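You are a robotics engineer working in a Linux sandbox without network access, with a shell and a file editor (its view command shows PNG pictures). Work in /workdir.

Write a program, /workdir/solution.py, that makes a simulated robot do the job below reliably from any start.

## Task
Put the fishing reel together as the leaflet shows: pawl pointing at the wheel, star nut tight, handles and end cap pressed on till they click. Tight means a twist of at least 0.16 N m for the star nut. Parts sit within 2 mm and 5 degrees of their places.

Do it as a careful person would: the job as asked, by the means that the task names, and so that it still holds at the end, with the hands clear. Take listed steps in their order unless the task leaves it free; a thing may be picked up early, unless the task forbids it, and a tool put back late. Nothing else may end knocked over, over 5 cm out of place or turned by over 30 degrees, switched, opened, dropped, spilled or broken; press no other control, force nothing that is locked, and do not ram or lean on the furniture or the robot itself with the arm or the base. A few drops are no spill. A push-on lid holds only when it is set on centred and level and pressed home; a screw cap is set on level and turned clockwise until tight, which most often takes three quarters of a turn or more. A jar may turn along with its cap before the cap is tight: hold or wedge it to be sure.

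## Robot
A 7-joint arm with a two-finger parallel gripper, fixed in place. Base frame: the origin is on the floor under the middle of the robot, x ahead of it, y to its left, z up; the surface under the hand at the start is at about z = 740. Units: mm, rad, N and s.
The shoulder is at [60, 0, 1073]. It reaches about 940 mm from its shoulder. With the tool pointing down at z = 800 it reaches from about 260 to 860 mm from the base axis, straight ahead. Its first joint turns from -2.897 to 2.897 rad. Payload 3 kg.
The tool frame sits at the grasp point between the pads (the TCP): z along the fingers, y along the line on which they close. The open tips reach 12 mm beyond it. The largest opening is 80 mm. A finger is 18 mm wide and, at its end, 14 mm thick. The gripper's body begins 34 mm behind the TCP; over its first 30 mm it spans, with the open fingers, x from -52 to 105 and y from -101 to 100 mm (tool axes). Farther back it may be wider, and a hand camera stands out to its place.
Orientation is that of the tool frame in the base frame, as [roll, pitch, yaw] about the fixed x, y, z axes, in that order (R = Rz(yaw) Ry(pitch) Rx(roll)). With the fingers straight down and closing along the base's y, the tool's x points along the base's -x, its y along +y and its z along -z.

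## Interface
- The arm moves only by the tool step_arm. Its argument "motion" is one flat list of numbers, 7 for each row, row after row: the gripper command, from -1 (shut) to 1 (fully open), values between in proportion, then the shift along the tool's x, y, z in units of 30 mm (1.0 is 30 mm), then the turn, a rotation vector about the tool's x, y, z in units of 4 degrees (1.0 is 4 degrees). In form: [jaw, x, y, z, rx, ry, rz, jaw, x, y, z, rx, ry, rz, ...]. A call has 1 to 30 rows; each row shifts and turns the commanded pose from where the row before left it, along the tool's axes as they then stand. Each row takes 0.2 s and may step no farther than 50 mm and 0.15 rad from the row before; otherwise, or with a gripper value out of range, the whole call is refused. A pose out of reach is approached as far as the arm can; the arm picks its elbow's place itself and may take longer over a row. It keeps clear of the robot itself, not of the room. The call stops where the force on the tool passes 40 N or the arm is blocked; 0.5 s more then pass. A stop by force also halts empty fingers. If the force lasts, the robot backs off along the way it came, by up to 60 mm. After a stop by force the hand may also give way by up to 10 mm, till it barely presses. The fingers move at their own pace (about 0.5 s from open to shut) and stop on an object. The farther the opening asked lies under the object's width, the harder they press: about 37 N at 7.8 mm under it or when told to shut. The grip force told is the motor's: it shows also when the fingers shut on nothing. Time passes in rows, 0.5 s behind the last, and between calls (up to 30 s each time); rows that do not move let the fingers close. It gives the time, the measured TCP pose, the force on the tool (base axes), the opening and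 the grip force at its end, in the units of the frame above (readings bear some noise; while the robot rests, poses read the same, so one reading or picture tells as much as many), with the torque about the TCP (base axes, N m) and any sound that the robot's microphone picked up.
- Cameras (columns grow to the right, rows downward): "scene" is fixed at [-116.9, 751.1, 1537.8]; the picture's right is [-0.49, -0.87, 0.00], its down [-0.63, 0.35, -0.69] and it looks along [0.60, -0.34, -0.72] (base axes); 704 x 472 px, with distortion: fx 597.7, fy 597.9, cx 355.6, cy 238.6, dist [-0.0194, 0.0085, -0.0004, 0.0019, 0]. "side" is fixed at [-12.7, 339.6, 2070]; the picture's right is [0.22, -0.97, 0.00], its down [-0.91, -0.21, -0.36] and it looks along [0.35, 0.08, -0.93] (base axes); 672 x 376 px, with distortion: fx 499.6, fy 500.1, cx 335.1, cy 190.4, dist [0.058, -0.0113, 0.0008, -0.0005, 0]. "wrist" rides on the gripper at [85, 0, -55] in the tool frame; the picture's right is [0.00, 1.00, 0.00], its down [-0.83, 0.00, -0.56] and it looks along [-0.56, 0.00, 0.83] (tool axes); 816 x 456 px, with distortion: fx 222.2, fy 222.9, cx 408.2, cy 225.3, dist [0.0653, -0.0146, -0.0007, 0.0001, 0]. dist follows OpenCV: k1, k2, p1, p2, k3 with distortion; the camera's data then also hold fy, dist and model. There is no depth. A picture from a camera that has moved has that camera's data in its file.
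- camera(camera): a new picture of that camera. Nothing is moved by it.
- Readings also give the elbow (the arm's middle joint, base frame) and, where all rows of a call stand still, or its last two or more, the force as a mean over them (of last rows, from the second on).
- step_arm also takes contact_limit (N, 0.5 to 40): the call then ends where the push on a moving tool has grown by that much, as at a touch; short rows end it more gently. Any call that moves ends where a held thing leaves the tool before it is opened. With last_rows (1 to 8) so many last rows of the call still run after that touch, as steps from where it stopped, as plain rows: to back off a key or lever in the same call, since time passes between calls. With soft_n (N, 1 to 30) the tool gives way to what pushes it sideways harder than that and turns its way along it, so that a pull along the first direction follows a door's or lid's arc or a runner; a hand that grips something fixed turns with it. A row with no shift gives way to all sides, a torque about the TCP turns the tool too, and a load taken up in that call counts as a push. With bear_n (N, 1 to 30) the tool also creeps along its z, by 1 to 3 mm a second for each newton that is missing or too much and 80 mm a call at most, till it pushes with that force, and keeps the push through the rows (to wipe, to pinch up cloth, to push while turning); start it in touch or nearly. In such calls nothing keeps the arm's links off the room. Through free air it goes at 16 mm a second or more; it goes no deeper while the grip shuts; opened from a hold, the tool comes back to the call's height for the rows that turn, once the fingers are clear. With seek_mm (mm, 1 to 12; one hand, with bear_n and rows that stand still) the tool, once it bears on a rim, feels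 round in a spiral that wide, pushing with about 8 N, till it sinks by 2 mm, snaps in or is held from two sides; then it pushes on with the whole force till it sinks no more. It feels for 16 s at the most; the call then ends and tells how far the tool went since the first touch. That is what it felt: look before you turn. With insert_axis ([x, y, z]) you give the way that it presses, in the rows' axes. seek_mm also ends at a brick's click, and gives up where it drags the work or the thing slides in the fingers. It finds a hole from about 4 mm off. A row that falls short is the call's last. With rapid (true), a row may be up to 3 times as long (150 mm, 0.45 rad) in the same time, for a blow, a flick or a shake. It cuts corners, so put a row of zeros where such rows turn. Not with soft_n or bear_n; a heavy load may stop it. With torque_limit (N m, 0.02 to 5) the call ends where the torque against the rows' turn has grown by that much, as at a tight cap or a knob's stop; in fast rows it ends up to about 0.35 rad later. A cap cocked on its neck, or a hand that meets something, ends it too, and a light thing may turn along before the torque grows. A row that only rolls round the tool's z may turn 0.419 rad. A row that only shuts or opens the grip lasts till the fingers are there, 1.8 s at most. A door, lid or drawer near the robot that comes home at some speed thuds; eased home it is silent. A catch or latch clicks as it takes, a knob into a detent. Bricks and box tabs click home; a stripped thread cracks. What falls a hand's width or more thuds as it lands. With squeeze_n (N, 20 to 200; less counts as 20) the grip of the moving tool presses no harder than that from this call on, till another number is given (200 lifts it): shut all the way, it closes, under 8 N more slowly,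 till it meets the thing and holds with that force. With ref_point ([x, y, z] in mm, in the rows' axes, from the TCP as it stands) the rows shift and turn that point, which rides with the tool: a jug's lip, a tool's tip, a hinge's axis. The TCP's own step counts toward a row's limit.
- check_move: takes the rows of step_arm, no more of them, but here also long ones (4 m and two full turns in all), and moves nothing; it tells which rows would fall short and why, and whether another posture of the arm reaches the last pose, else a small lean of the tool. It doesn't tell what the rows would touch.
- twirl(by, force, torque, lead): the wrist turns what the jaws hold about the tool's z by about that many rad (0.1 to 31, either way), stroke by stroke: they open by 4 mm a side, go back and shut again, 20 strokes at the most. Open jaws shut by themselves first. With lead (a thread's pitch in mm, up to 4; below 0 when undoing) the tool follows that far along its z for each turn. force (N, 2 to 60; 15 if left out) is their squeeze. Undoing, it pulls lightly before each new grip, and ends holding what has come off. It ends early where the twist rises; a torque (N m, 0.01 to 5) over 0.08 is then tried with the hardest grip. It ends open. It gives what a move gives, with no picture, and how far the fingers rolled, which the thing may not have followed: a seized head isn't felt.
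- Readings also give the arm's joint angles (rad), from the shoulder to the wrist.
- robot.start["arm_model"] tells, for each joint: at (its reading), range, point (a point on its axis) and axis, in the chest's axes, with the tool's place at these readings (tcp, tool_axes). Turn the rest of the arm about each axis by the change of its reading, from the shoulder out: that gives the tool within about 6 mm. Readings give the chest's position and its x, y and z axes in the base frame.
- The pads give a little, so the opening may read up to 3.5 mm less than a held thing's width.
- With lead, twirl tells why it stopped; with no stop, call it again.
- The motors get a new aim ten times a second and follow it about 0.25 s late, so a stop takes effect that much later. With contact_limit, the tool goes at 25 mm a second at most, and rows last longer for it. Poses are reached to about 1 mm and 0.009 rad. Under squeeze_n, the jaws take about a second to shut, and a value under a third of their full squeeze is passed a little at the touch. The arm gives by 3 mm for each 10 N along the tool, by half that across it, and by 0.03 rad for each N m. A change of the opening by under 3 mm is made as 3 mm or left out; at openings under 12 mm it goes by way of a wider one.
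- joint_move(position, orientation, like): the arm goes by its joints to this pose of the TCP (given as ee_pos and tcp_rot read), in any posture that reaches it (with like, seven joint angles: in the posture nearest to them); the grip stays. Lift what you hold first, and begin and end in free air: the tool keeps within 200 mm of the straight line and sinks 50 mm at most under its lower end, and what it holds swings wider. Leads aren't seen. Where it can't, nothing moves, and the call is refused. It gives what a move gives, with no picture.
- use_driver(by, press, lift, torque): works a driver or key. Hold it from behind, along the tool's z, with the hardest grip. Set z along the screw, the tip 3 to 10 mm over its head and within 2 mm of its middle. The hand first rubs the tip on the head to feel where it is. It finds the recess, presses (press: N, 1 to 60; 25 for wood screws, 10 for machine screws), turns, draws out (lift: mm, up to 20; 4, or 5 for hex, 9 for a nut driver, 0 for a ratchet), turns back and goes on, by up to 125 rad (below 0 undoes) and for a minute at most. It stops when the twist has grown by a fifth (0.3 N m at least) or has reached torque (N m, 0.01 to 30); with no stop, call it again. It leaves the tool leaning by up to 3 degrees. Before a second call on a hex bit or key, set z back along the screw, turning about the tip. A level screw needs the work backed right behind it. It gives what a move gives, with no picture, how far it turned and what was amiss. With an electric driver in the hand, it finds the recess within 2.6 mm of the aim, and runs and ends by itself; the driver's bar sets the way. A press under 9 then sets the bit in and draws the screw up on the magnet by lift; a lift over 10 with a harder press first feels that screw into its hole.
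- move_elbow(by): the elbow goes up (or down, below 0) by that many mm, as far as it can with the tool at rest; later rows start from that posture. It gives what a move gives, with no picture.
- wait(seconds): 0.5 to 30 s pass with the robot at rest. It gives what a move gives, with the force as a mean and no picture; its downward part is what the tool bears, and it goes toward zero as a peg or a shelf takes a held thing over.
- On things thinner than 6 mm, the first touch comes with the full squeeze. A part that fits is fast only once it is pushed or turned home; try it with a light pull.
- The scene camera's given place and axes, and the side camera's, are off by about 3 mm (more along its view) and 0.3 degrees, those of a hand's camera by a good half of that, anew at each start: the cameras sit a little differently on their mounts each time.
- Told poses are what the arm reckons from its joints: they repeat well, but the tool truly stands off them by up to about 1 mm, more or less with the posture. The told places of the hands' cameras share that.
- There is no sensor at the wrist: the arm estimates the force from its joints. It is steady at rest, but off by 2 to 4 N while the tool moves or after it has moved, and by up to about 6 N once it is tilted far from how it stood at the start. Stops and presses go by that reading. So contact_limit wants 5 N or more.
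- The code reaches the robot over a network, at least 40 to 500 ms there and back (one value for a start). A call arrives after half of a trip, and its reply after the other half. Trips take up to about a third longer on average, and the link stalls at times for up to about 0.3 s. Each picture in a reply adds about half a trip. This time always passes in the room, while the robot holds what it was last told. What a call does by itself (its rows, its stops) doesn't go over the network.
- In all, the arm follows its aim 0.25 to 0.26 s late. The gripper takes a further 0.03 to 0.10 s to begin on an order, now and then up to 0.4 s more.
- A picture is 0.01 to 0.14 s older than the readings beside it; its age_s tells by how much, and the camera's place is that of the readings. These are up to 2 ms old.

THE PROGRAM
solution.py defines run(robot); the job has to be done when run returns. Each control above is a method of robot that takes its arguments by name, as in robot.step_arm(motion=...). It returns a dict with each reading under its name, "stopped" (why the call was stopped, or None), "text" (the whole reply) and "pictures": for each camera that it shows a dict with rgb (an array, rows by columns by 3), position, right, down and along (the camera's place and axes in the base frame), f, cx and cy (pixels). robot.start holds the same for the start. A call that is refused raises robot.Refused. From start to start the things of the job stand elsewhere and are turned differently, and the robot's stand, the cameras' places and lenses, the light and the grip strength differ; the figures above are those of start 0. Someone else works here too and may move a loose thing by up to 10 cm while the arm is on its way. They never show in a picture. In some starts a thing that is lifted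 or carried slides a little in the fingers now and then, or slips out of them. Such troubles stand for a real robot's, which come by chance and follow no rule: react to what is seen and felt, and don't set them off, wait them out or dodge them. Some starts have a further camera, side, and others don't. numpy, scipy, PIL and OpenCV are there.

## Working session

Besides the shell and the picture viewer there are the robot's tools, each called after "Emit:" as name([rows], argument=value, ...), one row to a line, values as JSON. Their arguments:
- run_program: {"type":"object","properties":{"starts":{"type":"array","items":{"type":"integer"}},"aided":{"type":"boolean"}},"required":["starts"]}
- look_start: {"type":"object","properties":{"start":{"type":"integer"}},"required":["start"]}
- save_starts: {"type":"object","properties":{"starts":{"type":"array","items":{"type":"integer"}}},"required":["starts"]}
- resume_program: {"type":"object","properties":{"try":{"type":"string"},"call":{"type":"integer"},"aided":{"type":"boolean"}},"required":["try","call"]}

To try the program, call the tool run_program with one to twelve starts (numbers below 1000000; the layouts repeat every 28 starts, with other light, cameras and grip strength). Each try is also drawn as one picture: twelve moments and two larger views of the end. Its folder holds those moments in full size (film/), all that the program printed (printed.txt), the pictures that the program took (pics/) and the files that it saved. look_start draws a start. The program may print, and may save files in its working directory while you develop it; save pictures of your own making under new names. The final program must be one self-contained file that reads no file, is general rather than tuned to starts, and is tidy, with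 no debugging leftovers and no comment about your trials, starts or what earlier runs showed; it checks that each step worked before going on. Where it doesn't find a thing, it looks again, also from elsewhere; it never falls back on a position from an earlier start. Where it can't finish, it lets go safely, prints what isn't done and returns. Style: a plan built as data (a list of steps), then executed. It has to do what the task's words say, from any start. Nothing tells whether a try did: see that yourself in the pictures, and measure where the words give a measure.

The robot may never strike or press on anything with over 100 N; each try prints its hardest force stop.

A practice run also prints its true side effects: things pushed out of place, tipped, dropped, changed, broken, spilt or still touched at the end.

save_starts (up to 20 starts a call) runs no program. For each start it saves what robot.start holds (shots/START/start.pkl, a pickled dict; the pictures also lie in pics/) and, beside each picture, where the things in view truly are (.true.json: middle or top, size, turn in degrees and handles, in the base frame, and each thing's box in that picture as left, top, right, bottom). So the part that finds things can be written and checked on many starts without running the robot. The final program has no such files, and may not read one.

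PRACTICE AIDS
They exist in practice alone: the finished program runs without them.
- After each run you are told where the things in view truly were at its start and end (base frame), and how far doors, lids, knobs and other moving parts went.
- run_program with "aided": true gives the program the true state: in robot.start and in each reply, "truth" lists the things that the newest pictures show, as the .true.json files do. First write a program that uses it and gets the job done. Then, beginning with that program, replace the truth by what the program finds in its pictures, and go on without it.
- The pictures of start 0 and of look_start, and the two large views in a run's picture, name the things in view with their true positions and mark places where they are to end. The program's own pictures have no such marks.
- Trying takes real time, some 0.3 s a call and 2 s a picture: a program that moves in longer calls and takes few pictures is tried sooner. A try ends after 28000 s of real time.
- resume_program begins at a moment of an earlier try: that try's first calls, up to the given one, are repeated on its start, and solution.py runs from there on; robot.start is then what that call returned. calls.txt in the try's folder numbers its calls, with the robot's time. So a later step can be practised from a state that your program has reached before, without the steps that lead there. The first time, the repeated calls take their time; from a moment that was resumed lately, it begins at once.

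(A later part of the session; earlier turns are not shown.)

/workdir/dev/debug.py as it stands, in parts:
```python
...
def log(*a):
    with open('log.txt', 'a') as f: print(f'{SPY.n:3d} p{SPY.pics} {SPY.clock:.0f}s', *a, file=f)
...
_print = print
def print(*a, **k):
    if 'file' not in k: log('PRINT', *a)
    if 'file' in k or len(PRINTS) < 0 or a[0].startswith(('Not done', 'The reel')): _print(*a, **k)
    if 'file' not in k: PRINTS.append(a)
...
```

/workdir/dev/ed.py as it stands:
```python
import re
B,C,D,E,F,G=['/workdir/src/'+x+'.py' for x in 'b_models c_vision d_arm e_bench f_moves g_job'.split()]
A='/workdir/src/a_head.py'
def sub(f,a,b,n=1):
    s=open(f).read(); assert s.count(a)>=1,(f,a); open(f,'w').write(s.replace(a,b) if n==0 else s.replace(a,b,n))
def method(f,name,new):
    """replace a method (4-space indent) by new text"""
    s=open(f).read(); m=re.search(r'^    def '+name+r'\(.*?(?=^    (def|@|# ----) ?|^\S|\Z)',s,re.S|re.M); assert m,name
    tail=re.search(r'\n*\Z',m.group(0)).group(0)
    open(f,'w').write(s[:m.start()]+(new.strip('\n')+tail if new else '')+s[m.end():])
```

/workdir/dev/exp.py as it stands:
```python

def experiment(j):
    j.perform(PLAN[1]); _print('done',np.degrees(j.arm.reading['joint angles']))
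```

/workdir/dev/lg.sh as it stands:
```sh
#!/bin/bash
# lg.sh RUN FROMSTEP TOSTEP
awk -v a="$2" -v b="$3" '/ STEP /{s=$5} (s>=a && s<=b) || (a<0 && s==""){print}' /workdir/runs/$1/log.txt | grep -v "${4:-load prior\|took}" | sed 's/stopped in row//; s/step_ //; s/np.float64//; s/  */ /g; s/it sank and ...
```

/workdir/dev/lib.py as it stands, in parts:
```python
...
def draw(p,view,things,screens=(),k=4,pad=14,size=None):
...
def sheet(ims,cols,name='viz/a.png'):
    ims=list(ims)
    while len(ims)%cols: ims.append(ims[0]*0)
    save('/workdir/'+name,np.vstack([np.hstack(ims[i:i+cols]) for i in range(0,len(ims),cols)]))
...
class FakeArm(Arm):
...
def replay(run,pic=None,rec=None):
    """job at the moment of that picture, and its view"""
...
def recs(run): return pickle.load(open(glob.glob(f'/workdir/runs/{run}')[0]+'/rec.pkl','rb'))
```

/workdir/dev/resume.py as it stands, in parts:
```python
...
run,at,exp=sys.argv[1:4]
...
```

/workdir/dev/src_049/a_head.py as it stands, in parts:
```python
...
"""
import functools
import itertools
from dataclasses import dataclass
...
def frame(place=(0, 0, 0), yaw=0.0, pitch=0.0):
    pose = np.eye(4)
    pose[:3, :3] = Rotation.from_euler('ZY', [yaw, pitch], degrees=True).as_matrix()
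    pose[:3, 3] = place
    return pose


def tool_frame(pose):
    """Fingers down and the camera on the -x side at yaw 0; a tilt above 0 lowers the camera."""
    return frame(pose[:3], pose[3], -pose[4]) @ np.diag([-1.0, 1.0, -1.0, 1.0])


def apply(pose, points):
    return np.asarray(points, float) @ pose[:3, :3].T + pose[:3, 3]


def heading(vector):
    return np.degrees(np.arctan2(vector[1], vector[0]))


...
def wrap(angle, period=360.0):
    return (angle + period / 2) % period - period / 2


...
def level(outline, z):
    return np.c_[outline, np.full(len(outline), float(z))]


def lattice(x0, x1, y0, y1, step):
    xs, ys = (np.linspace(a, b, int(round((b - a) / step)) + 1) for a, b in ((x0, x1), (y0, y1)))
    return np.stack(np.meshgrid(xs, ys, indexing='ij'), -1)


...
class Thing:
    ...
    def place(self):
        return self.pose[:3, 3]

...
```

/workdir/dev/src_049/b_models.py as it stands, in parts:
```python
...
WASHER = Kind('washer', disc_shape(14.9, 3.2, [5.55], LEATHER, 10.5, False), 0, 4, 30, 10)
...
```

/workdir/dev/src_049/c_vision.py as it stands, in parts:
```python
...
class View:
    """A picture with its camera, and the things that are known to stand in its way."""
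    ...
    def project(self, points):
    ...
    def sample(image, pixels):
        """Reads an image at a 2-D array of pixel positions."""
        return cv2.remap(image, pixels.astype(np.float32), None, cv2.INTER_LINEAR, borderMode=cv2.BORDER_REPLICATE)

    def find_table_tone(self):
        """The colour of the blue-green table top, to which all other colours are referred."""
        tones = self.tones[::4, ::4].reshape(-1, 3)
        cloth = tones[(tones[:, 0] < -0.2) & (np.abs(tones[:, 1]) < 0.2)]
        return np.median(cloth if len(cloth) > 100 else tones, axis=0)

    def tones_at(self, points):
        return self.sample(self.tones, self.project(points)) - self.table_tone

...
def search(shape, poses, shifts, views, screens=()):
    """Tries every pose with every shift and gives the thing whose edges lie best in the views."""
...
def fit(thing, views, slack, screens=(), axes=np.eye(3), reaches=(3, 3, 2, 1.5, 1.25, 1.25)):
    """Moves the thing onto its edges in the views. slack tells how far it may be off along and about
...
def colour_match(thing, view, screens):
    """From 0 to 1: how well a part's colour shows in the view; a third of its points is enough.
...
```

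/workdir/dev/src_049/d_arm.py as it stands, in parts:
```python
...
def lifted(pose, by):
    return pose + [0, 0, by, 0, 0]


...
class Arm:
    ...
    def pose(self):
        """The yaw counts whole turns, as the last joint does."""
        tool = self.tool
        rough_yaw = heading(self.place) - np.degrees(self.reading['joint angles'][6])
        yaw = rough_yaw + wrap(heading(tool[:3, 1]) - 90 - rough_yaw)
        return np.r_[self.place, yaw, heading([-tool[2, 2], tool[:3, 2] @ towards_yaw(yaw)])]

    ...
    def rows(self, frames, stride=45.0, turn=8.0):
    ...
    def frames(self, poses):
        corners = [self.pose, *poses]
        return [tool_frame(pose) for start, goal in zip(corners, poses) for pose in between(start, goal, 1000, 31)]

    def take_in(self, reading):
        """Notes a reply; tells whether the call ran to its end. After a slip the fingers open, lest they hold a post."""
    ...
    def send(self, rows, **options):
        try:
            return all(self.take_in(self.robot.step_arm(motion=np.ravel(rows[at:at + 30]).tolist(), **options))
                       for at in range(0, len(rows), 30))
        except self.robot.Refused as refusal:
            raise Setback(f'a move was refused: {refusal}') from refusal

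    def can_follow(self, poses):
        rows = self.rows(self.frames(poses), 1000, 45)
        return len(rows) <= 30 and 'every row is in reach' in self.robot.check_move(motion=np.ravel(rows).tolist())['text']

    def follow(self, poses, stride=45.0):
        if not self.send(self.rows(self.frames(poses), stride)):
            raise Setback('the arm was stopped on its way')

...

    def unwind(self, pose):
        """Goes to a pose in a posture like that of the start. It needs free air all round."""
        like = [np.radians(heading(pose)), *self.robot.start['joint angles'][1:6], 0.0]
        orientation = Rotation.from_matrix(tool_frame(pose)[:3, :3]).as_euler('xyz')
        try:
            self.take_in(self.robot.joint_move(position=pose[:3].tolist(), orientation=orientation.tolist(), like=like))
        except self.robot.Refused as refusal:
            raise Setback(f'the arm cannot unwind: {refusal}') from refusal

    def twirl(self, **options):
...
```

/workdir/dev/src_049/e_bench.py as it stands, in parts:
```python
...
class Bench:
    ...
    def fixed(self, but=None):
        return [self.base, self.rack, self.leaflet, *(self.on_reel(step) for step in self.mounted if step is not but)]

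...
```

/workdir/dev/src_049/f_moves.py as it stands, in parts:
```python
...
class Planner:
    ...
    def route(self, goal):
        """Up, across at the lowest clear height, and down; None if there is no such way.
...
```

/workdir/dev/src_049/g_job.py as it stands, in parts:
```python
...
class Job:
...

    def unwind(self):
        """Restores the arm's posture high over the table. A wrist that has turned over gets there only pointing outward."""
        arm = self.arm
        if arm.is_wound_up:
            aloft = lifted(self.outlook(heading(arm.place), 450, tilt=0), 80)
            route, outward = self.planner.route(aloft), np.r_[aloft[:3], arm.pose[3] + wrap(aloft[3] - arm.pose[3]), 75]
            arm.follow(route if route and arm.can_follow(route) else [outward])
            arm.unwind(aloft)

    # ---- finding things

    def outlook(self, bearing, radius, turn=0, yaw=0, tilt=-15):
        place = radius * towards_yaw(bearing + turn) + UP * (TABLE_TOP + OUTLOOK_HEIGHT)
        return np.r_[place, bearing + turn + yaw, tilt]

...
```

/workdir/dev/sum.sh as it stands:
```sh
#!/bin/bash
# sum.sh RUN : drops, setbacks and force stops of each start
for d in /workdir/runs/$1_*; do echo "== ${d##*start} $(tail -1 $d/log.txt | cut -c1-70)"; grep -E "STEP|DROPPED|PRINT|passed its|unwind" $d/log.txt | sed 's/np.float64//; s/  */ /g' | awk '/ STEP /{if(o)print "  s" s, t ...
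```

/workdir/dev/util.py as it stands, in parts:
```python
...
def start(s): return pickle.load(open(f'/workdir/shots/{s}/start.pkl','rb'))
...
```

```bash
cd /workdir; W=260 dev/sum.sh 050
```

```text
== 155 582 p99 973s PRINT The reel is put together.
  s0 22s-100s  DROP click wheel  [([679, 35, 745], 0)]; click wheel slipped ou;
  s4 343s-433s  DROP bearing  []; bearing slipped out of;
  s6 464s-510s  DROP collar  [([556, -75, 744], 0)]; collar slipped out of ;
  s9 753s-882s  DROP handle  [([702, -134, 840], 0), ([731, -22, 835], 86)]; handle slipped out of ;
  s10 882s-973s  DROP end cap  [([479, -219, 749], 0)]; end cap slipped out of;
== 156 618 p105 1251s PRINT The reel is put together.
  s0 32s-140s  fingers did not close ; DROP click wheel  [([365, 359, 745], 0)]; click wheel slipped ou;
  s4 366s-480s  DROP bearing  [([586, 529, 828], 180), ([587, 474, 794], 0)]; bearing slipped out of;
  s9 847s-1167s  DROP handle  [([566, 501, 842], 54), ([624, 435, 840], 0)]; handle slipped out of ;
  s10 1167s-1251s  DROP end cap  [([646, 240, 749], 0)]; end cap slipped out of;
== 157 879 p182 1816s PRINT The reel is put together.
  s4 263s-892s  DROP bearing  [([650, 20, 794], 0), ([634, 129, 744], 0)]; bearing slipped out of; fingers did not close ; no bearing could be ta; FORCE;
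  s5 892s-1010s  DROP washer  [([697, 282, 755], 22)]; washer slipped out of ;
  s6 1010s-1164s  DROP collar  [([572, 39, 787], 90)]; collar slipped out of ;
  s8 1378s-1594s  FORCE; handle slipped out of ; handle slipped out of ;
  s9 1594s-1723s  DROP handle  [([614, 74, 835], 88), ([652, -34, 839], 0)]; handle slipped out of ;
  s10 1723s-1816s  DROP end cap  [([526, -3, 749], 0)]; end cap slipped out of;
== 158 544 p102 1058s PRINT The reel is put together.
  s1 71s-148s  DROP pawl  [([516, 56, 746], 0)]; pawl slipped out of th; UNWIND;
  s2 148s-248s  UNWIND; DROP bearing  [([691, 240, 759], 0), ([690, 140, 759], 0)]; bearing slipped out of;
  s6 376s-441s  DROP collar  [([630, 19, 828], 0)]; collar slipped out of ;
  s9 717s-989s  DROP handle  [([650, -84, 840], 0), ([649, 4, 842], 53)]; handle slipped out of ;
  s10 989s-1058s  DROP end cap  [([485, -20, 749], 0)]; end cap slipped out of;
== 159 471 p83 868s PRINT The reel is put together.
  s0 27s-107s  DROP click wheel  [([424, 573, 745], 0)]; click wheel slipped ou;
  s5 343s-411s  DROP washer  [([428, 667, 750], 0)]; washer slipped out of ;
  s7 443s-677s  DROP star nut  [([343, 588, 746], 0)]; star nut slipped out o;
  s8 677s-735s  DROP handle  [([590, 471, 841], 0), ([635, 162, 751], 88)]; handle slipped out of ;
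  s10 791s-868s  DROP end cap  [([456, 307, 749], 0)]; end cap slipped out of;
== 160 810 p171 1614s PRINT The reel is put together.
  s1 75s-230s  DROP pawl  [([464, 449, 745], 90)]; pawl slipped out of th;
  s4 350s-442s  DROP bearing  [([389, 728, 759], 0), ([552, 509, 794], 0)]; bearing slipped out of;
  s5 442s-1048s  no washer is seen; DROP washer  [([424, 692, 757], 0)]; washer slipped out of ;
  s9 1381s-1532s  DROP handle  [([325, 636, 751], 88), ([589, 471, 840], 0)]; handle slipped out of ;
  s10 1532s-1614s  DROP end cap  [([427, 370, 749], 0)]; end cap slipped out of;
== 161 680 p134 1627s PRINT Not done: handle on the right pin, handle on the 
  s1 69s-121s  DROP pawl  [([272, 489, 746], 0)]; pawl slipped out of th;
  s1 186s-211s  spool slipped out of t;
  s4 262s-445s  DROP bearing  []; bearing slipped out of; bearing is out of reac; bearing is out of reac; fingers did not close ;
  s7 497s-1573s  DROP star nut  [([216, 725, 764], 90)]; star nut slipped out o; fingers did not close ; fingers did not close ; fingers did not close ; FORCE; arm was stopped on its;
  s8 1573s-1627s  UNWIND; UNWIND; UNWIND; UNWIND; UNWIND; UNWIND; UNWIND; UNWIND; UNWIND; UNWIND; UNWIND; UNWIND; UNWIND; UNWIND; UNWIND; UNWIND; Setback('gave up after;
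== 162 565 p96 1149s PRINT The reel is put together.
  s1 78s-172s  DROP pawl  [([614, 134, 746], 180)]; pawl slipped out of th;
  s5 432s-520s  DROP washer  [([683, 12, 826], 180)]; washer slipped out of ;
  s9 811s-993s  DROP handle  [([563, 374, 751], 88), ([650, -84, 840], 0)]; handle slipped out of ;
  s10 993s-1149s  DROP end cap  [([577, -80, 779], 0)]; end cap slipped out of;
== 163 656 p173 1198s PRINT Not done: handle on the left pin, end cap on the 
  s2 144s-243s  DROP bearing  [([740, 190, 759], 0), ([740, 90, 759], 0)]; bearing slipped out of;
  s5 462s-532s  DROP washer  [([724, 44, 742], 0)]; washer slipped out of ;
  s7 564s-797s  DROP star nut  [([677, 54, 746], 0)]; star nut slipped out o;
  s8 797s-926s  DROP handle  [([251, -43, 16], 180), ([556, -443, 751], 88)]; handle slipped out of ;
  s9 926s-1198s  no handle is seen; no handle is seen; no handle is seen; no handle is seen; no handle is seen; no handle is seen; no handle is seen; no handle is seen; Setback('gave up after; there is no clear way; there is no clear way; there is no clear way
== 164  98 p16 164s PRINT Not done: pawl on the pawl pin, bearing on the spin
  s0 25s-100s  DROP click wheel  [([523, -359, 745], 0)]; click wheel slipped ou;
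  s1 100s-164s  UNWIND; UNWIND; UNWIND; UNWIND; UNWIND; UNWIND; UNWIND; UNWIND; UNWIND; UNWIND; UNWIND; UNWIND; UNWIND; UNWIND; UNWIND; UNWIND; Setback('gave up after;
== 165 539 p92 1003s PRINT The reel is put together.
  s0 25s-115s  DROP click wheel  []; click wheel slipped ou;
  s6 399s-458s  DROP collar  [([650, 341, 744], 0)]; collar slipped out of ;
  s7 458s-711s  star nut slipped out o; DROP star nut  [([412, 184, 746], 0)]; star nut slipped out o;
  s8 711s-860s  UNWIND; DROP handle  [([660, -67, 834], 86), ([427, -275, 751], 88)]; handle slipped out of ;
  s10 924s-1003s  DROP end cap  [([477, -139, 749], 0)]; end cap slipped out of;
== 166 685 p114 1142s PRINT The reel is put together.
  s1 63s-361s  pawl slipped out of th; UNWIND;
  s2 361s-461s  DROP bearing  [([424, 693, 759], 0), ([496, 623, 759], 0)]; bearing slipped out of;
  s6 625s-692s  collar slipped out of ;
  s8 891s-981s  DROP handle  [([667, 340, 751], 88), ([527, 318, 751], 86)]; handle slipped out of ;
  s10 1051s-1142s  fingers did not close ; DROP end cap  [([578, 418, 833], 0)]; end cap slipped out of;
```

```bash
cd /workdir && W=190 dev/lg.sh 050_start164 1 1 "load prior" | head -70
```

```text
 62 p15 100s STEP 1 pawl on the pawl pin
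 63 p15 100s plan grasp [ 396.4 -311.6 759.3 -61.4 28. ] (True,)
 65 p16 104s measure pawl 1 0.77 [ 399.9 -316.8 746. ] lean 0 ERR [-0.1 0.2 0. ] tilt 0 dyaw -1.0 yaw -17
 66 p16 104s plan grasp [ 397. -311. 759.5 -63. 28. ] (True,)
 72 p16 114s took w 13.4
 74 p16 119s unwind [ 356.3 -278.9 1110.7 -37.7 -0.4] [-2.513, 1.11, 2.136, 2.353, -0.852, 1.604, 0.644]
 74 p16 119s PRINT pawl on the pawl pin: the arm cannot unwind: it found no way there; nothing moved
 76 p16 121s unwind [ 354.2 -277.9 1109.9 -38.2 -0.1] [-2.524, 1.112, 2.145, 2.365, -0.857, 1.6, 0.656]
 76 p16 121s PRINT pawl on the pawl pin: the arm cannot unwind: it found no way there; nothing moved
 78 p16 124s unwind [ 354.1 -277.9 1109.9 -38.2 0. ] [-2.525, 1.121, 2.143, 2.365, -0.853, 1.597, 0.654]
 78 p16 124s PRINT pawl on the pawl pin: the arm cannot unwind: it found no way there; nothing moved
 80 p16 126s unwind [ 354.1 -277.8 1109.9 -38.2 0.3] [-2.527, 1.119, 2.147, 2.368, -0.859, 1.595, 0.656]
 80 p16 126s PRINT pawl on the pawl pin: the arm cannot unwind: it found no way there; nothing moved
 82 p16 129s unwind [ 354.2 -277.8 1109.9 -38.2 -0.1] [-2.524, 1.112, 2.145, 2.363, -0.857, 1.602, 0.656]
 82 p16 129s PRINT pawl on the pawl pin: the arm cannot unwind: it found no way there; nothing moved
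 84 p16 131s unwind [ 353.1 -277.7 1109.9 -38.2 0.1] [-2.527, 1.122, 2.145, 2.367, -0.853, 1.597, 0.653]
 84 p16 131s PRINT pawl on the pawl pin: the arm cannot unwind: it found no way there; nothing moved
 86 p16 134s unwind [ 354.2 -277.5 1109.9 -38.2 -0.1] [-2.524, 1.112, 2.145, 2.365, -0.857, 1.6, 0.654]
 86 p16 134s PRINT pawl on the pawl pin: the arm cannot unwind: it found no way there; nothing moved
 88 p16 136s unwind [ 354.4 -277.5 1109.8 -37.8 -0.1] [-2.522, 1.119, 2.142, 2.363, -0.853, 1.6, 0.648]
 88 p16 136s PRINT pawl on the pawl pin: the arm cannot unwind: it found no way there; nothing moved
 88 p16 136s PRINT Stopped: Setback('gave up after 8 attempts')
 89 p16 136s plan parking [ 400. -250. 759.9 150. 28.2] 
 94 p16 152s [ 399.9 -250. 759.8] F [ 1. -0.4 1.8] w 13.4 14: TOUCH 
 94 p16 152s release [ -8. 260.2 -45.6]
 98 p16 164s PRINT Not done: pawl on the pawl pin, bearing on the spindle, spool on the spindle, bearing on the spindle, washer on the spindle, collar on the spindle, star nut on the spindle
```

```bash
cd /workdir && export OMP_NUM_THREADS=1; cat > dev/t66.py <<'E'
exec(open('/workdir/dev/lib.py').read())
for d in sorted(glob.glob('/workdir/runs/049_*')+glob.glob('/workdir/runs/050_*')):
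    R=[r for r in recs(d.split('/')[-1]) if r['tag']=='look']; n=0
    for i,r in enumerate(R):
        a=FakeArm(r); q=np.degrees(r['reading']['joint angles'])
        if (abs(q[2])>65 or abs(q[4])>85) and n<3:
            n+=1; print(d[-12:],r['pic'],'s',r['step'],'r',int(np.hypot(*a.place[:2])),'b',round(heading(a.place)),'z',int(a.place[2]),'dyaw',round(a.pose[3]-heading(a.place)),'tilt',round(a.pose[4]),q.round().astype(int))
E
python dev/t66.py | cut -c1-130; grep -n "unwind" runs/050_start161/log.txt | head -2 | cut -c1-170; sed -n '70,76p' runs/050_start164/calls.txt
```

```text
049_start143 55 s 9 r 695 b 2 z 846 dyaw -62 tilt 63 [ 75  72 -66 118  -6  20 101]
049_start143 56 s 9 r 695 b 2 z 881 dyaw -62 tilt 62 [ 76  68 -68 120  -7  21  98]
049_start146 14 s 1 r 513 b 33 z 815 dyaw 35 tilt 28 [  25   18   18  140  108    8 -135]
049_start147 15 s 1 r 654 b 7 z 828 dyaw 83 tilt 28 [ 126  -52 -123  117  -25   35  -78]
049_start147 16 s 1 r 654 b 7 z 796 dyaw 83 tilt 29 [ 128  -56 -126  116  -27   33  -78]
049_start147 17 s 1 r 654 b 7 z 831 dyaw 83 tilt 29 [ 125  -54 -122  117  -25   36  -78]
049_start148 51 s 8 r 641 b 21 z 812 dyaw 159 tilt -35 [  28   30  -10  120 -111    7  -51]
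049_start151 56 s 9 r 542 b -16 z 810 dyaw 147 tilt -25 [ -1  22 -23 137 -94   3 -58]
049_start151 59 s 9 r 654 b 7 z 848 dyaw -77 tilt 62 [ 83  71 -65 117   0  37 104]
049_start151 60 s 9 r 653 b 7 z 882 dyaw -77 tilt 62 [ 85  68 -69 119  -1  38 102]
049_start153 56 s 9 r 649 b 2 z 882 dyaw -62 tilt 56 [ 80  59 -69 129 -10  17  98]
049_start154 44 s 8 r 699 b 1 z 884 dyaw 59 tilt 55 [-74  72  69 120 -25  18 -68]
049_start154 45 s 8 r 697 b 1 z 848 dyaw 59 tilt 55 [-73  75  66 119 -26  16 -71]
049_start154 46 s 8 r 696 b 1 z 882 dyaw 59 tilt 55 [-74  72  69 121 -25  18 -69]
050_start155 84 s 9 r 697 b -2 z 883 dyaw -58 tilt 56 [ 67  59 -66 122 -15  15  97]
050_start156 74 s 9 r 501 b 96 z 818 dyaw 54 tilt 34 [  75   23   29  136   86   14 -133]
050_start157 12 s 1 r 514 b 20 z 812 dyaw 37 tilt 26 [  17   17   10  142  101   10 -129]
050_start157 13 s 1 r 514 b 20 z 814 dyaw 46 tilt 26 [  16   16   10  143   87   14 -125]
050_start157 152 s 8 r 649 b -3 z 886 dyaw 63 tilt 56 [ -77   51   66  128   29   22 -111]
050_start158 15 s 1 r 513 b 7 z 814 dyaw -7 tilt 28 [ -48   26   46  142 -126   17  114]
050_start158 17 s 1 r 654 b -6 z 828 dyaw 96 tilt 28 [ 112  -56 -121  112  -27   46  -89]
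050_start158 18 s 1 r 653 b -6 z 796 dyaw 95 tilt 28 [ 114  -59 -124  111  -29   43  -89]
050_start160 139 s 8 r 742 b 38 z 885 dyaw 61 tilt 62 [-25  73  68 109  -1  19 -89]
050_start160 140 s 8 r 742 b 38 z 846 dyaw 62 tilt 63 [-24  78  66 107  -3  19 -92]
050_start160 141 s 8 r 741 b 38 z 881 dyaw 62 tilt 63 [-25  74  68 109  -2  20 -89]
050_start161 134 s 8 r 595 b 37 z 812 dyaw 193 tilt -33 [  -5   36   35  123 -130    6  -81]
050_start162 80 s 9 r 647 b 2 z 885 dyaw -62 tilt 55 [ 86  74 -71 128  34  21  65]
050_start162 81 s 9 r 648 b 2 z 847 dyaw -62 tilt 55 [ 84  77 -67 126  35  19  68]
050_start162 82 s 9 r 647 b 2 z 882 dyaw -62 tilt 55 [ 86  74 -70 128  34  21  66]
050_start163 102 s 9 r 421 b -51 z 1031 dyaw 0 tilt -30 [ 16 -19 -69 129 -15  89   9]
050_start164 16 s 1 r 504 b -38 z 814 dyaw -23 tilt 28 [ -96   24   45  143 -118   21  118]
050_start165 59 s 8 r 418 b -18 z 813 dyaw 157 tilt -32 [   2    8  -23  154 -150   15  -11]
050_start165 81 s 9 r 648 b 3 z 882 dyaw -62 tilt 56 [ 80  59 -69 129 -10  17  98]
050_start166 12 s 1 r 567 b 65 z 815 dyaw -20 tilt 28 [ 69  25  -4 129 -94   8 113]
050_start166 27 s 1 r 419 b 84 z 1028 dyaw 0 tilt -30 [ -1 -25  85 123  21  92 -12]
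050_start166 28 s 1 r 683 b 36 z 847 dyaw -8 tilt 28 [-103  -37  150  119   66    6  -37]
466:659 p134 1600s   unwind [ 358.6  271.2 1109.8   37.    -0.2] [-1.705, 0.581, 2.536, 2.431, -0.339, 1.229, 0.386]
467:659 p134 1600s PRINT handle on the right pin: the arm cannot unwind: it found no way there; nothing moved
70 112.0 s step_arm
71 112.9 s step_arm
72 114.3 s step_arm
73 114.5 s check_move
74 118.7 s step_arm
75 119.2 s check_move
76 121.2 s step_arm
```

```bash
cd /workdir && export OMP_NUM_THREADS=1; cat > /tmp/e.py <<'E'
exec(open('/workdir/dev/ed.py').read())
method(D,'is_wound_up','''
    def is_wound_up(self):
        """Whether the shoulder or the wrist has turned over, so that joints near their stops."""
        first, _, third, _, fifth, sixth, _ = np.degrees(self.reading['joint angles'])
        return max(abs(first - heading(self.place)), abs(third), abs(fifth) * (sixth < 0)) > 95
''')
open('/workdir/dev/exp.py','w').write('''
def experiment(j):
    a=j.arm; Q=lambda t:_print(t,a.pose.round(),np.degrees(a.reading['joint angles']).round(),a.reading['elbow'],a.reading['stopped'])
    a.load=None; a.opening=0; Q('start')
    aloft=lifted(j.outlook(heading(a.place),600,tilt=0),80); route=j.planner.route(aloft)
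    ok=route and a.can_follow(route); _print(ok)
    if ok: a.follow(route)
    else:
        for r in (600,520,450):
            _print(r,[int(a.can_follow([np.r_[lifted(j.outlook(heading(a.place),r),80)[:3],a.pose[3]+wrap(aloft[3]-a.pose[3]),t]])) for t in (45,60,75,90)])
        a.send(a.rows(a.frames([np.r_[aloft[:3],a.pose[3]+wrap(aloft[3]-a.pose[3]),75]])))
    Q('aloft'); a.take_in(a.robot.move_elbow(by=300)); Q('elbow')
    a.unwind(aloft); Q('done')
''')
E
python /tmp/e.py; python dev/resume.py 050_start164 16 dev/exp.py
```

```text
call 65
```

Emit:
resume_program(try="050_start164", call=76, aided=false)

```text
start 164: the program ran to its end; ended at 129 s after 4 calls; force stops 0; side effects: rl pawl is still touched; picture: runs/051_start164/film.png
truly, at the start (base frame, mm): toothed click wheel middle [530.0, -358.0, 745.0], turned -96.0 degrees; ball bearing middle [658.0, -318.0, 759.0], turned -135.0 degrees; wooden spool middle [298.0, -682.0, 763.0], turned -9.0 degrees; ball bearing middle [587.0, -389.0, 759.0], turned -135.0 degrees; leather drag washer middle [631.0, -366.0, 757.0], turned -138.0 degrees; black drag collar middle [284.0, -325.0, 744.0], turned -141.0 degrees; red pawl middle [400.0, -317.0, 746.0], turned 118.0 degrees; star nut middle [520.0, -198.0, 746.0], turned -71.0 degrees; brass end cap middle [203.0, -364.0, 749.0], turned 126.0 degrees; cream handle middle [153.0, -448.0, 751.0], turned 96.0 degrees; cream handle middle [110.0, -581.0, 751.0], turned -11.0 degrees
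truly, at the end (base frame, mm): toothed click wheel middle [438.0, -481.0, 785.0], turned -125.0 degrees; ball bearing middle [658.0, -318.0, 759.0], turned -135.0 degrees; wooden spool middle [298.0, -682.0, 763.0], turned -9.0 degrees; ball bearing middle [587.0, -389.0, 759.0], turned -135.0 degrees; leather drag washer middle [631.0, -366.0, 757.0], turned -138.0 degrees; black drag collar middle [284.0, -325.0, 744.0], turned -141.0 degrees; red pawl middle [472.0, -369.0, 1096.0], turned 142.0 degrees; star nut middle [520.0, -198.0, 746.0], turned -71.0 degrees; brass end cap middle [203.0, -364.0, 749.0], turned 126.0 degrees; cream handle middle [153.0, -448.0, 751.0], turned 96.0 degrees; cream handle middle [110.0, -581.0, 751.0], turned -11.0 degrees; reel leaflet middle [623.0, -660.0, 873.0], turned -135.0 degrees
start [ 354. -278. 1109.  -38.   -0.] [-144.   64.  123.  135.  -49.   92.   37.] [-114.0, -208.9, 1253.1] None
True
aloft [ 472. -370. 1111.  -38.    0.] [-120.   53.  103.  109.  -51.   88.   31.] [9.2, -249.9, 1276.9] None
elbow [ 472. -371. 1111.  -38.   -0.] [-132.   13.   94.  113.  -13.   69.    6.] [78.0, -102.9, 1381.9] None
done [ 473. -370. 1111.  -38.    0.] [-86.  -1.  44. 113.   1.  67.  -5.] [121.0, -52.1, 1390.1] None
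clock 129.1 real 6 cpu 0
```

```bash
cd /workdir && export OMP_NUM_THREADS=1; python dev/resume.py 045_start132 19 dev/exp.py
```

```text
call 86
```

Emit:
resume_program(try="045_start132", call=86, aided=false)

```text
start 132: the program ran to its end; ended at 132 s after 16 calls; force stops 0; side effects: none; picture: runs/052_start132/film.png
truly, at the start (base frame, mm): toothed click wheel middle [329.0, 514.0, 745.0], turned 25.0 degrees; ball bearing middle [389.0, 728.0, 759.0], turned -45.0 degrees; wooden spool middle [726.0, 417.0, 763.0], turned 48.0 degrees; ball bearing middle [460.0, 658.0, 759.0], turned -45.0 degrees; leather drag washer middle [424.0, 693.0, 757.0], turned -45.0 degrees; black drag collar middle [489.0, 708.0, 744.0], turned -26.0 degrees; red pawl middle [358.0, 420.0, 746.0], turned -59.0 degrees; star nut middle [175.0, 629.0, 746.0], turned 175.0 degrees; brass end cap middle [427.0, 370.0, 749.0], turned -158.0 degrees; cream handle middle [537.0, 342.0, 751.0], turned -161.0 degrees; cream handle middle [575.0, 271.0, 751.0], turned -68.0 degrees
truly, at the end (base frame, mm): toothed click wheel middle [551.0, 509.0, 785.0], turned 15.0 degrees; ball bearing middle [389.0, 728.0, 759.0], turned -45.0 degrees; wooden spool middle [726.0, 417.0, 763.0], turned 48.0 degrees; ball bearing middle [460.0, 658.0, 759.0], turned -45.0 degrees; leather drag washer middle [424.0, 693.0, 757.0], turned -45.0 degrees; black drag collar middle [489.0, 708.0, 744.0], turned -26.0 degrees; red pawl middle [322.0, 506.0, 746.0], turned -61.0 degrees; star nut middle [175.0, 629.0, 746.0], turned 175.0 degrees; brass end cap middle [427.0, 370.0, 749.0], turned -158.0 degrees; cream handle middle [537.0, 342.0, 751.0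], turned -161.0 degrees; cream handle middle [575.0, 271.0, 751.0], turned -68.0 degrees
start [323. 499. 814. 120.  28.] [  32.   49.   24.   93. -163.  -33.   93.] [287.0, 179.1, 1225.1] None
False
600 [0, 1, 1, 0]
520 [0, 1, 1, 0]
450 [0, 1, 1, 0]
aloft [ 329.  508. 1110.   57.   74.] [ -36.   59.  102.  141. -146.   45.   99.] [319.0, -88.9, 1250.9] None
elbow [ 329.  508. 1110.   57.   74.] [ -42.   39.  106.  139. -148.   34.  118.] [247.1, -61.1, 1334.1] None
done [ 327.  504. 1109.   57.    0.] [ 51.   2.  11. 110.  -1.  68.   5.] [106.0, 83.1, 1385.2] None
clock 131.9 real 6 cpu 0
```

```bash
cd /workdir && export OMP_NUM_THREADS=1; cat > /tmp/e.py <<'E'
exec(open('/workdir/dev/ed.py').read())
method(D,'unwind','''
    def unwind(self, pose):
        """Raises the elbow and, if there is a way, goes to a pose in a posture like that of the start. It needs free air all round."""
        like = [np.radians(heading(pose)), *self.robot.start['joint angles'][1:6], 0.0]
        orientation = Rotation.from_matrix(tool_frame(pose)[:3, :3]).as_euler('xyz')
        with contextlib.suppress(self.robot.Refused):
            self.take_in(self.robot.move_elbow(by=300))
            self.take_in(self.robot.joint_move(position=pose[:3].tolist(), orientation=orientation.tolist(), like=like))
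''')
sub(A,"import functools\n","import contextlib\nimport functools\n")
method(G,'unwind','''
    def unwind(self):
        """Restores the arm's posture high over the table, where the elbow stands right over the shoulder.
        A wrist that has turned over gets there only pointing outward."""
        arm = self.arm
        if arm.is_wound_up:
            aloft = lifted(self.outlook(heading(arm.place), 600, tilt=0), 80)
            outward = [[np.r_[aloft[:3], arm.pose[3] + wrap(aloft[3] - arm.pose[3]), tilt]] for tilt in (60, 75)]
            route = next((route for route in (self.planner.route(aloft), *outward) if route and arm.can_follow(route)), None)
            if route:
                arm.follow(route)
                arm.unwind(aloft)
''')
E
python /tmp/e.py; W=150 dev/lg.sh 050_start160 5 5 "load prior\|plan viewing" | head -64
```

```text
262 p41 442s STEP 5 washer on the spindle
263 p41 442s plan grasp [423.3 692.4 765.3 60. 20. ] (True,)
265 p42 445s measure washer 1 0.18 [424.1 692.8 757. ] lean 0 ERR [ 0.1 -0.2 0. ] tilt 0
265 p42 445s measure washer 1 0.1 [465.7 670.8 758. ] lean 37 ERR [ 41.7 -22.2 1. ] tilt 0
265 p42 445s measure washer 1 0.18 [418.7 683.9 757. ] lean 0 ERR [-5.3 -9.1 0. ] tilt 0
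274 p45 460s sight {'washer': [[456.0, 635.0, 748.0]]}
275 p45 460s plan grasp [455.9 634.7 762.4 105. -8. ] (True,)
277 p46 467s measure washer 1 0.18 [459.6 634.7 749.5] lean 0 ERR [ 35.6 -58.3 -7.5] tilt 0
277 p46 467s measure washer 1 0.04 [423.7 692.7 757. ] lean 0 ERR [-0.3 -0.3 0. ] tilt 0
286 p49 483s sight {'washer': [[455.0, 633.0, 745.0], [436.0, 641.0, 755.0]]}
286 p49 483s plan grasp None (True,)
286 p49 483s plan grasp None (False,)
289 p50 491s measure washer 1 0.09 [452. 628.3 749.5] lean 0 ERR [ 28. -64.7 -7.5] tilt 0
290 p50 491s plan grasp [436. 640.9 765. 0. 0. ] (True,)
292 p51 498s measure washer 1 0.0 None
298 p53 509s sight {'washer': [[399.0, 732.0, 755.0], [373.0, 718.0, 755.0]]}
299 p53 509s plan grasp [399.3 731.9 765.3 60. 24. ] (True,)
301 p54 515s measure washer 1 0.01 [388.8 738.9 757. ] lean 0 ERR [-35.2 45.9 0. ] tilt 0
301 p54 515s measure washer 1 0.31 [424.4 693. 757. ] lean 0 ERR [ 0.4 -0. 0. ] tilt 0
301 p54 515s measure washer 1 0.11 [464.4 657.2 757. ] lean 0 ERR [ 40.4 -35.8 0. ] tilt 0
302 p54 515s plan grasp [373. 717.8 764.9 60. 20. ] (True,)
304 p55 521s measure washer 1 0.0 None
304 p55 521s measure washer 1 0.05 [424.4 692.9 757. ] lean 0 ERR [ 0.4 -0.1 0. ] tilt 0
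304 p55 521s measure washer 1 0.08 [463.8 657.1 757. ] lean 0 ERR [ 39.8 -35.9 0. ] tilt 0
313 p58 537s sight {'washer': [[424.0, 694.0, 754.0]]}
314 p58 537s plan grasp [424.3 693.6 764.4 60. 20. ] (True,)
316 p59 542s measure washer 1 0.13 [423.8 692.2 757. ] lean 0 ERR [-0.2 -0.8 0. ] tilt 0
316 p59 542s measure washer 1 0.23 [418.1 683.7 757. ] lean 0 ERR [-5.9 -9.3 0. ] tilt 0
316 p59 542s measure washer 1 0.08 [465.9 669.9 758.1] lean 37 ERR [ 41.9 -23.1 1.1] tilt 0
325 p62 557s sight {'washer': [[451.0, 634.0, 754.0], [426.0, 689.0, 748.0]]}
326 p62 557s plan grasp [451.3 633.5 768.5 -15. 0. ] (True,)
328 p63 565s measure washer 1 0.18 [452.6 639.4 757. ] lean 0 ERR [ 28.6 -53.6 0. ] tilt 0
328 p63 565s measure washer 1 0.21 [470.1 657.2 757. ] lean 0 ERR [ 46.1 -35.8 0. ] tilt 0
328 p63 565s measure washer 1 0.15 [376.2 711.9 757. ] lean 0 ERR [-47.8 18.9 0. ] tilt 0
329 p63 565s plan grasp [425.5 689. 761.7 45. 4. ] (True,)
331 p64 573s measure washer 1 0.46 [423.9 693. 757. ] lean 0 ERR [-0.1 -0. 0. ] tilt 0
332 p64 573s plan grasp [423.9 693. 765. 60. 20. ] (True,)
334 p65 577s measure washer 1 0.07 [423.9 692.9 757. ] lean 0 ERR [-0.1 -0.1 0. ] tilt 0
334 p65 577s measure washer 1 0.09 [464.4 672. 758.1] lean 37 ERR [ 40.4 -21. 1.1] tilt 0
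334 p65 577s measure washer 1 0.0 None
343 p68 594s sight {'washer': [[455.0, 633.0, 745.0]]}
343 p68 594s plan grasp None (True,)
343 p68 594s plan grasp None (False,)
346 p69 601s measure washer 1 0.09 [452.2 628.1 749.5] lean 0 ERR [ 28.2 -64.9 -7.5] tilt 0
346 p69 601s measure washer 1 0.03 [423.8 693. 757. ] lean 0 ERR [-0.2 -0. 0. ] tilt 0
352 p71 615s sight {'washer': [[366.0, 727.0, 748.0], [400.0, 732.0, 756.0]]}
352 p71 615s plan grasp None (True,)
352 p71 615s plan grasp None (False,)
355 p72 622s measure washer 1 0.04 [357.8 714.9 749.5] lean 0 ERR [-66.2 21.9 -7.5] tilt 0
355 p72 622s measure washer 1 0.73 [424.9 693. 757. ] lean 0 ERR [ 0.9 -0. 0. ] tilt 0
355 p72 622s measure washer 1 0.32 [463.6 700.1 747.3] lean 21 ERR [39.6 7.1 -9.7] tilt 0
356 p72 622s plan grasp [424.9 693. 765. 75. 20. ] (True,)
358 p73 628s measure washer 1 0.03 [423.8 692.6 757. ] lean 0 ERR [-0.2 -0.4 0. ] tilt 0
358 p73 628s measure washer 1 0.18 [419.8 682.9 757. ] lean 0 ERR [ -4.2 -10.1 0. ] tilt 0
359 p73 628s plan grasp [399.7 731.7 765.6 60. 24. ] (True,)
361 p74 633s measure washer 1 0.01 [389.4 739.3 757. ] lean 0 ERR [-34.6 46.3 0. ] tilt 0
361 p74 633s measure washer 1 0.22 [424.3 692.6 757. ] lean 0 ERR [ 0.3 -0.4 0. ] tilt 0
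361 p74 633s measure washer 1 0.14 [464.5 657.2 757. ] lean 0 ERR [ 40.5 -35.8 0. ] tilt 0
370 p77 649s sight {'washer': [[424.0, 693.0, 754.0]]}
371 p77 649s plan grasp [423.7 693.2 764.4 60. 20. ] (True,)
373 p78 655s measure washer 1 0.12 [423.9 692.9 757. ] lean 0 ERR [-0.1 -0.1 0. ] tilt 0
373 p78 655s measure washer 1 0.12 [423.9 692.9 757. ] lean 0 ERR [-0.1 -0.1 0. ] tilt 0
373 p78 655s measure washer 1 0.1 [464.6 672. 758.2] lean 38 ERR [ 40.6 -21. 1.2] tilt 0
373 p78 655s PRINT washer on the spindle: no washer is seen
```

```bash
cd /workdir && export OMP_NUM_THREADS=1; cat > dev/t67.py <<'E'
exec(open('/workdir/dev/lib.py').read())
ims=[]
for pic in (42,46,54,55,59,64,65,72,73,78):
    j,v=replay('050_start160',pic); t=Thing(WASHER.shape,frame((424.1,692.8,755))); scr=j.bench.fixed()
    t=search(t.shape,[t.pose],level(lattice(-2,2,-2,2,.5).reshape(-1,2),0),[v],scr); t,s=fit(t,[v],(2,2,.03,.1,.1,5),scr)
    pts=apply(t.pose,t.shape.paints[0][1]); tn=v.tones_at(pts[None])[0]
    print(pic,'sup',round(s,2),'col',round(colour_match(t,v,scr),2),np.median(tn,0),tn.std(0),v.table_tone,v.find_table_tone())
    ims.append(draw(v.p,v,[t],scr,size=240,pad=22) if pic==42 else draw(v.p,v,[t],scr,size=240,pad=22))
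sheet(ims,5)
E
python dev/t67.py
```

```text
42 sup 0.64 col 0.29 [ 0.47 -0.58  0.52] [0.01 0.01 0.01] [-0.41  0.08  4.99] [-0.42  0.08  5.07]
46 sup 0.64 col 0.07 [ 0.41 -0.53  0.57] [0.01 0.02 0.01] [-0.41  0.08  4.99] [-0.43  0.08  5.08]
54 sup 0.54 col 0.58 [ 0.5  -0.65  0.49] [0.03 0.02 0.03] [-0.41  0.08  4.99] [-0.41  0.08  5.14]
55 sup 0.55 col 0.08 [ 0.41 -0.59  0.57] [0.01 0.01 0.01] [-0.41  0.08  4.99] [-0.42  0.08  5.19]
59 sup 0.62 col 0.21 [ 0.45 -0.58  0.53] [0.01 0.01 0.01] [-0.41  0.08  4.99] [-0.42  0.08  5.09]
64 sup 0.55 col 0.84 [ 0.52 -0.59  0.46] [0.01 0.01 0.01] [-0.41  0.08  4.99] [-0.42  0.08  5.08]
65 sup 0.59 col 0.11 [ 0.43 -0.57  0.56] [0.01 0.01 0.01] [-0.41  0.08  4.99] [-0.42  0.08  5.12]
72 sup 0.71 col 1.0 [ 0.59 -0.64  0.39] [0.01 0.01 0.01] [-0.41  0.08  4.99] [-0.41  0.08  4.93]
73 sup 0.64 col 0.05 [ 0.41 -0.53  0.58] [0.   0.03 0.  ] [-0.41  0.08  4.99] [-0.42  0.08  5.17]
78 sup 0.64 col 0.19 [ 0.44 -0.59  0.54] [0.02 0.01 0.02] [-0.41  0.08  4.99] [-0.42  0.08  5.11]
```

View /workdir/viz/a.png

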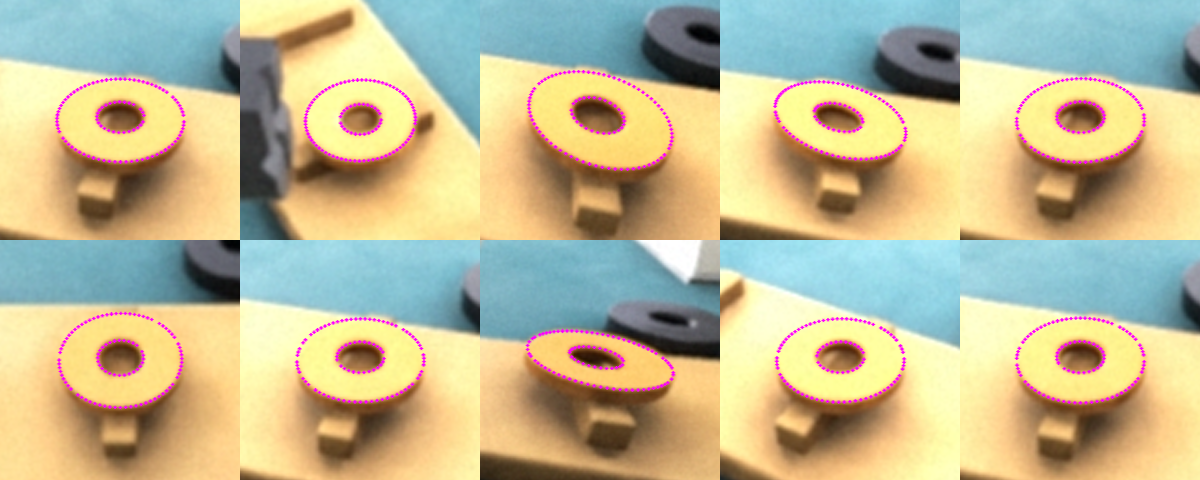

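```bash
cd /workdir && export OMP_NUM_THREADS=1; cat > dev/t68.py <<'E'
exec(open('/workdir/dev/lib.py').read())
for pic in (42,46,54,72,73):
    j,v=replay('050_start160',pic); t=Thing(WASHER.shape,frame((424.1,692.8,755)))
    pts=apply(t.pose,t.shape.paints[0][1]); px=v.project(pts); print(pic,np.median(View.sample(v.p['rgb'].astype(np.float32),px[None])[0],0),v.p['rgb'].max((0,1)),np.percentile(v.p['rgb'],99.5,axis=(0,1)))
# scores of the measurements in all recent logs
import re,collections
S=collections.defaultdict(list)
for f in sorted(glob.glob('/workdir/runs/04[359]_*/log.txt')+glob.glob('/workdir/runs/050_*/log.txt')):
    for l in open(f):
        m=re.search(r' p(\d+) .*measure (\D+) \d ([\d.]+) .*lean (\d+) ERR \[([^\]]*)\] tilt (\d+)',l)
        if m and np.abs(np.array(m[5].split(),float)).max()<2.5 and abs(int(m[4])-int(m[6]))<10: S[m[2]].append((float(m[3]),f.split('/')[-2]+':'+m[1]))
for k,v in S.items():
    v.sort(); seen=set(); low=[]
    for s,n in v:
        if n.split(':')[0] not in seen and s<.55: seen.add(n.split(':')[0]); low.append(f'{s} {n.replace("_start","/")}')
    print(k,len(v),np.percentile([s for s,_ in v],[5,25,50]),low[:7])
E
python dev/t68.py
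```

```text
42 [254.77 239.17 140.92] [255 255 255] [255. 255. 255.]
46 [254.97 253.57 159.33] [255 255 255] [255. 255. 255.]
54 [254.62 231.36 127.76] [255 255 255] [255. 255. 255.]
72 [254.6  208.59 115.73] [255 255 255] [255. 255. 255.]
73 [254.65 254.73 160.27] [255 255 255] [255. 255. 255.]
click wheel 58 [0.51 0.56 0.62] ['0.49 045/131:12', '0.51 043/123:8', '0.52 050/156:9', '0.53 050/163:9', '0.54 045/133:8']
pawl 94 [0.58 0.72 0.8 ] ['0.42 045/139:28', '0.46 045/138:13']
bearing 144 [0.27 0.51 0.84] ['0.19 045/134:124', '0.25 050/157:34', '0.48 050/162:27', '0.51 043/128:27']
spool 44 [0.57 0.79 0.83] ['0.3 045/134:26']
washer 81 [0.05 0.53 0.84] ['0.02 050/160:87']
collar 48 [0.65 0.77 0.84] []
star nut 44 [0.89 0.93 0.94] []
handle 141 [0.59 0.65 0.69] ['0.37 045/136:87', '0.51 045/133:53', '0.53 043/125:44']
end cap 73 [0.38 0.55 0.71] ['0.36 045/131:80', '0.42 050/162:90', '0.44 045/137:101']
```

```bash
cd /workdir && cat dev/t59.py; echo ------; cat dev/t60.py; ls dev/*.pkl 2>/dev/null
```

```text
exec(open('/workdir/dev/lib.py').read())
import re
out={}; FITS=[]; _fit=fit
def fit(*a,**k):
    o=_fit(*a,**k); FITS.append(o[1]); return o
for d in sorted(glob.glob('/workdir/runs/037_*'))[::int(sys.argv[2])]:
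    run=d.split('/')[-1]; R={r['pic']:r for r in recs(run) if r['tag']=='look'}; done=set()
    for l in open(d+'/log.txt'):
        m=re.search(r'p(\d+) \d+s +(measure|load prior|inspect|spool) (.*)',l)
        if m and len(sys.argv)>3 and m[2]!=sys.argv[3]: continue
        if not m or (m[1],m[2]) in done or int(m[1]) not in R: continue
        done.add((m[1],m[2])); j,v=replay(run,rec=R[int(m[1])]); b=j.bench; key=(run,int(m[1]),m[2])
        if m[2]=='measure':
            k=[k for k in PARTS if m[3].startswith(k.name)][0]
            q=re.search(r'\[([^\]]+)\]',m[3])
            if not q: continue
            s,t=j.eye.measure(k,np.array(q[1].split(),float)+[3,-2,0],[v]); out[key]=(k.name,s,t and t.pose)
        elif m[2]=='load prior':
            j.eye.measure_load(v); out[key]=(j.arm.kind.name,FITS[-2],j.arm.held.pose); j.eye.refit_base(v); out[(run,int(m[1]),'base')]=('base',FITS[-1],b.base.pose)
        elif m[2]=='inspect':
            t=j.eye.inspect(j.step,v); out[key]=(j.step.part.name,FITS[-1],t and t.pose)
        else:
            j.eye.refit_base(v); j.eye.refit_spool(v); out[key]=('spool',max(FITS[-2:]),b.on_reel(b.spool_step).pose)
pickle.dump(out,open(sys.argv[1],'wb'))
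------
import pickle,numpy as np,sys
a,b=(pickle.load(open(f,'rb')) for f in sys.argv[1:3]); G={}
for k in a:
    if k in b: G.setdefault((k[2],a[k][0]),[]).append((k,a[k],b[k]))
for g,L in sorted(G.items()):
    sa,sb=np.array([[x[1][1],x[2][1]] for x in L]).T; ok=[x for x in L if x[1][2] is not None and x[2][2] is not None]
    d=np.array([np.linalg.norm(x[1][2][:3,3]-x[2][2][:3,3]) for x in ok]); y=np.array([np.degrees(np.arccos(np.clip(x[1][2][:3,0]@x[2][2][:3,0],-1,1))) for x in ok])
    print(f'{g[0][:7]:7} {g[1][-7:]:7} n{len(L):3} sup {np.median(sa):.2f}>{np.median(sb):.2f} min {sa.min():.2f}>{sb.min():.2f} d {np.median(d):.2f}/{d.max():.2f} yaw {np.median(y):.1f}/{y.max():.1f}',[(x[0][0][-3:],x[0][1],x[2][2] is not None) for x in L if (x[1][2] is None)!=(x[2][2] is None)] or '')
dev/capfeat.pkl
dev/capset.pkl
dev/fix.pkl
dev/layouts.pkl
```

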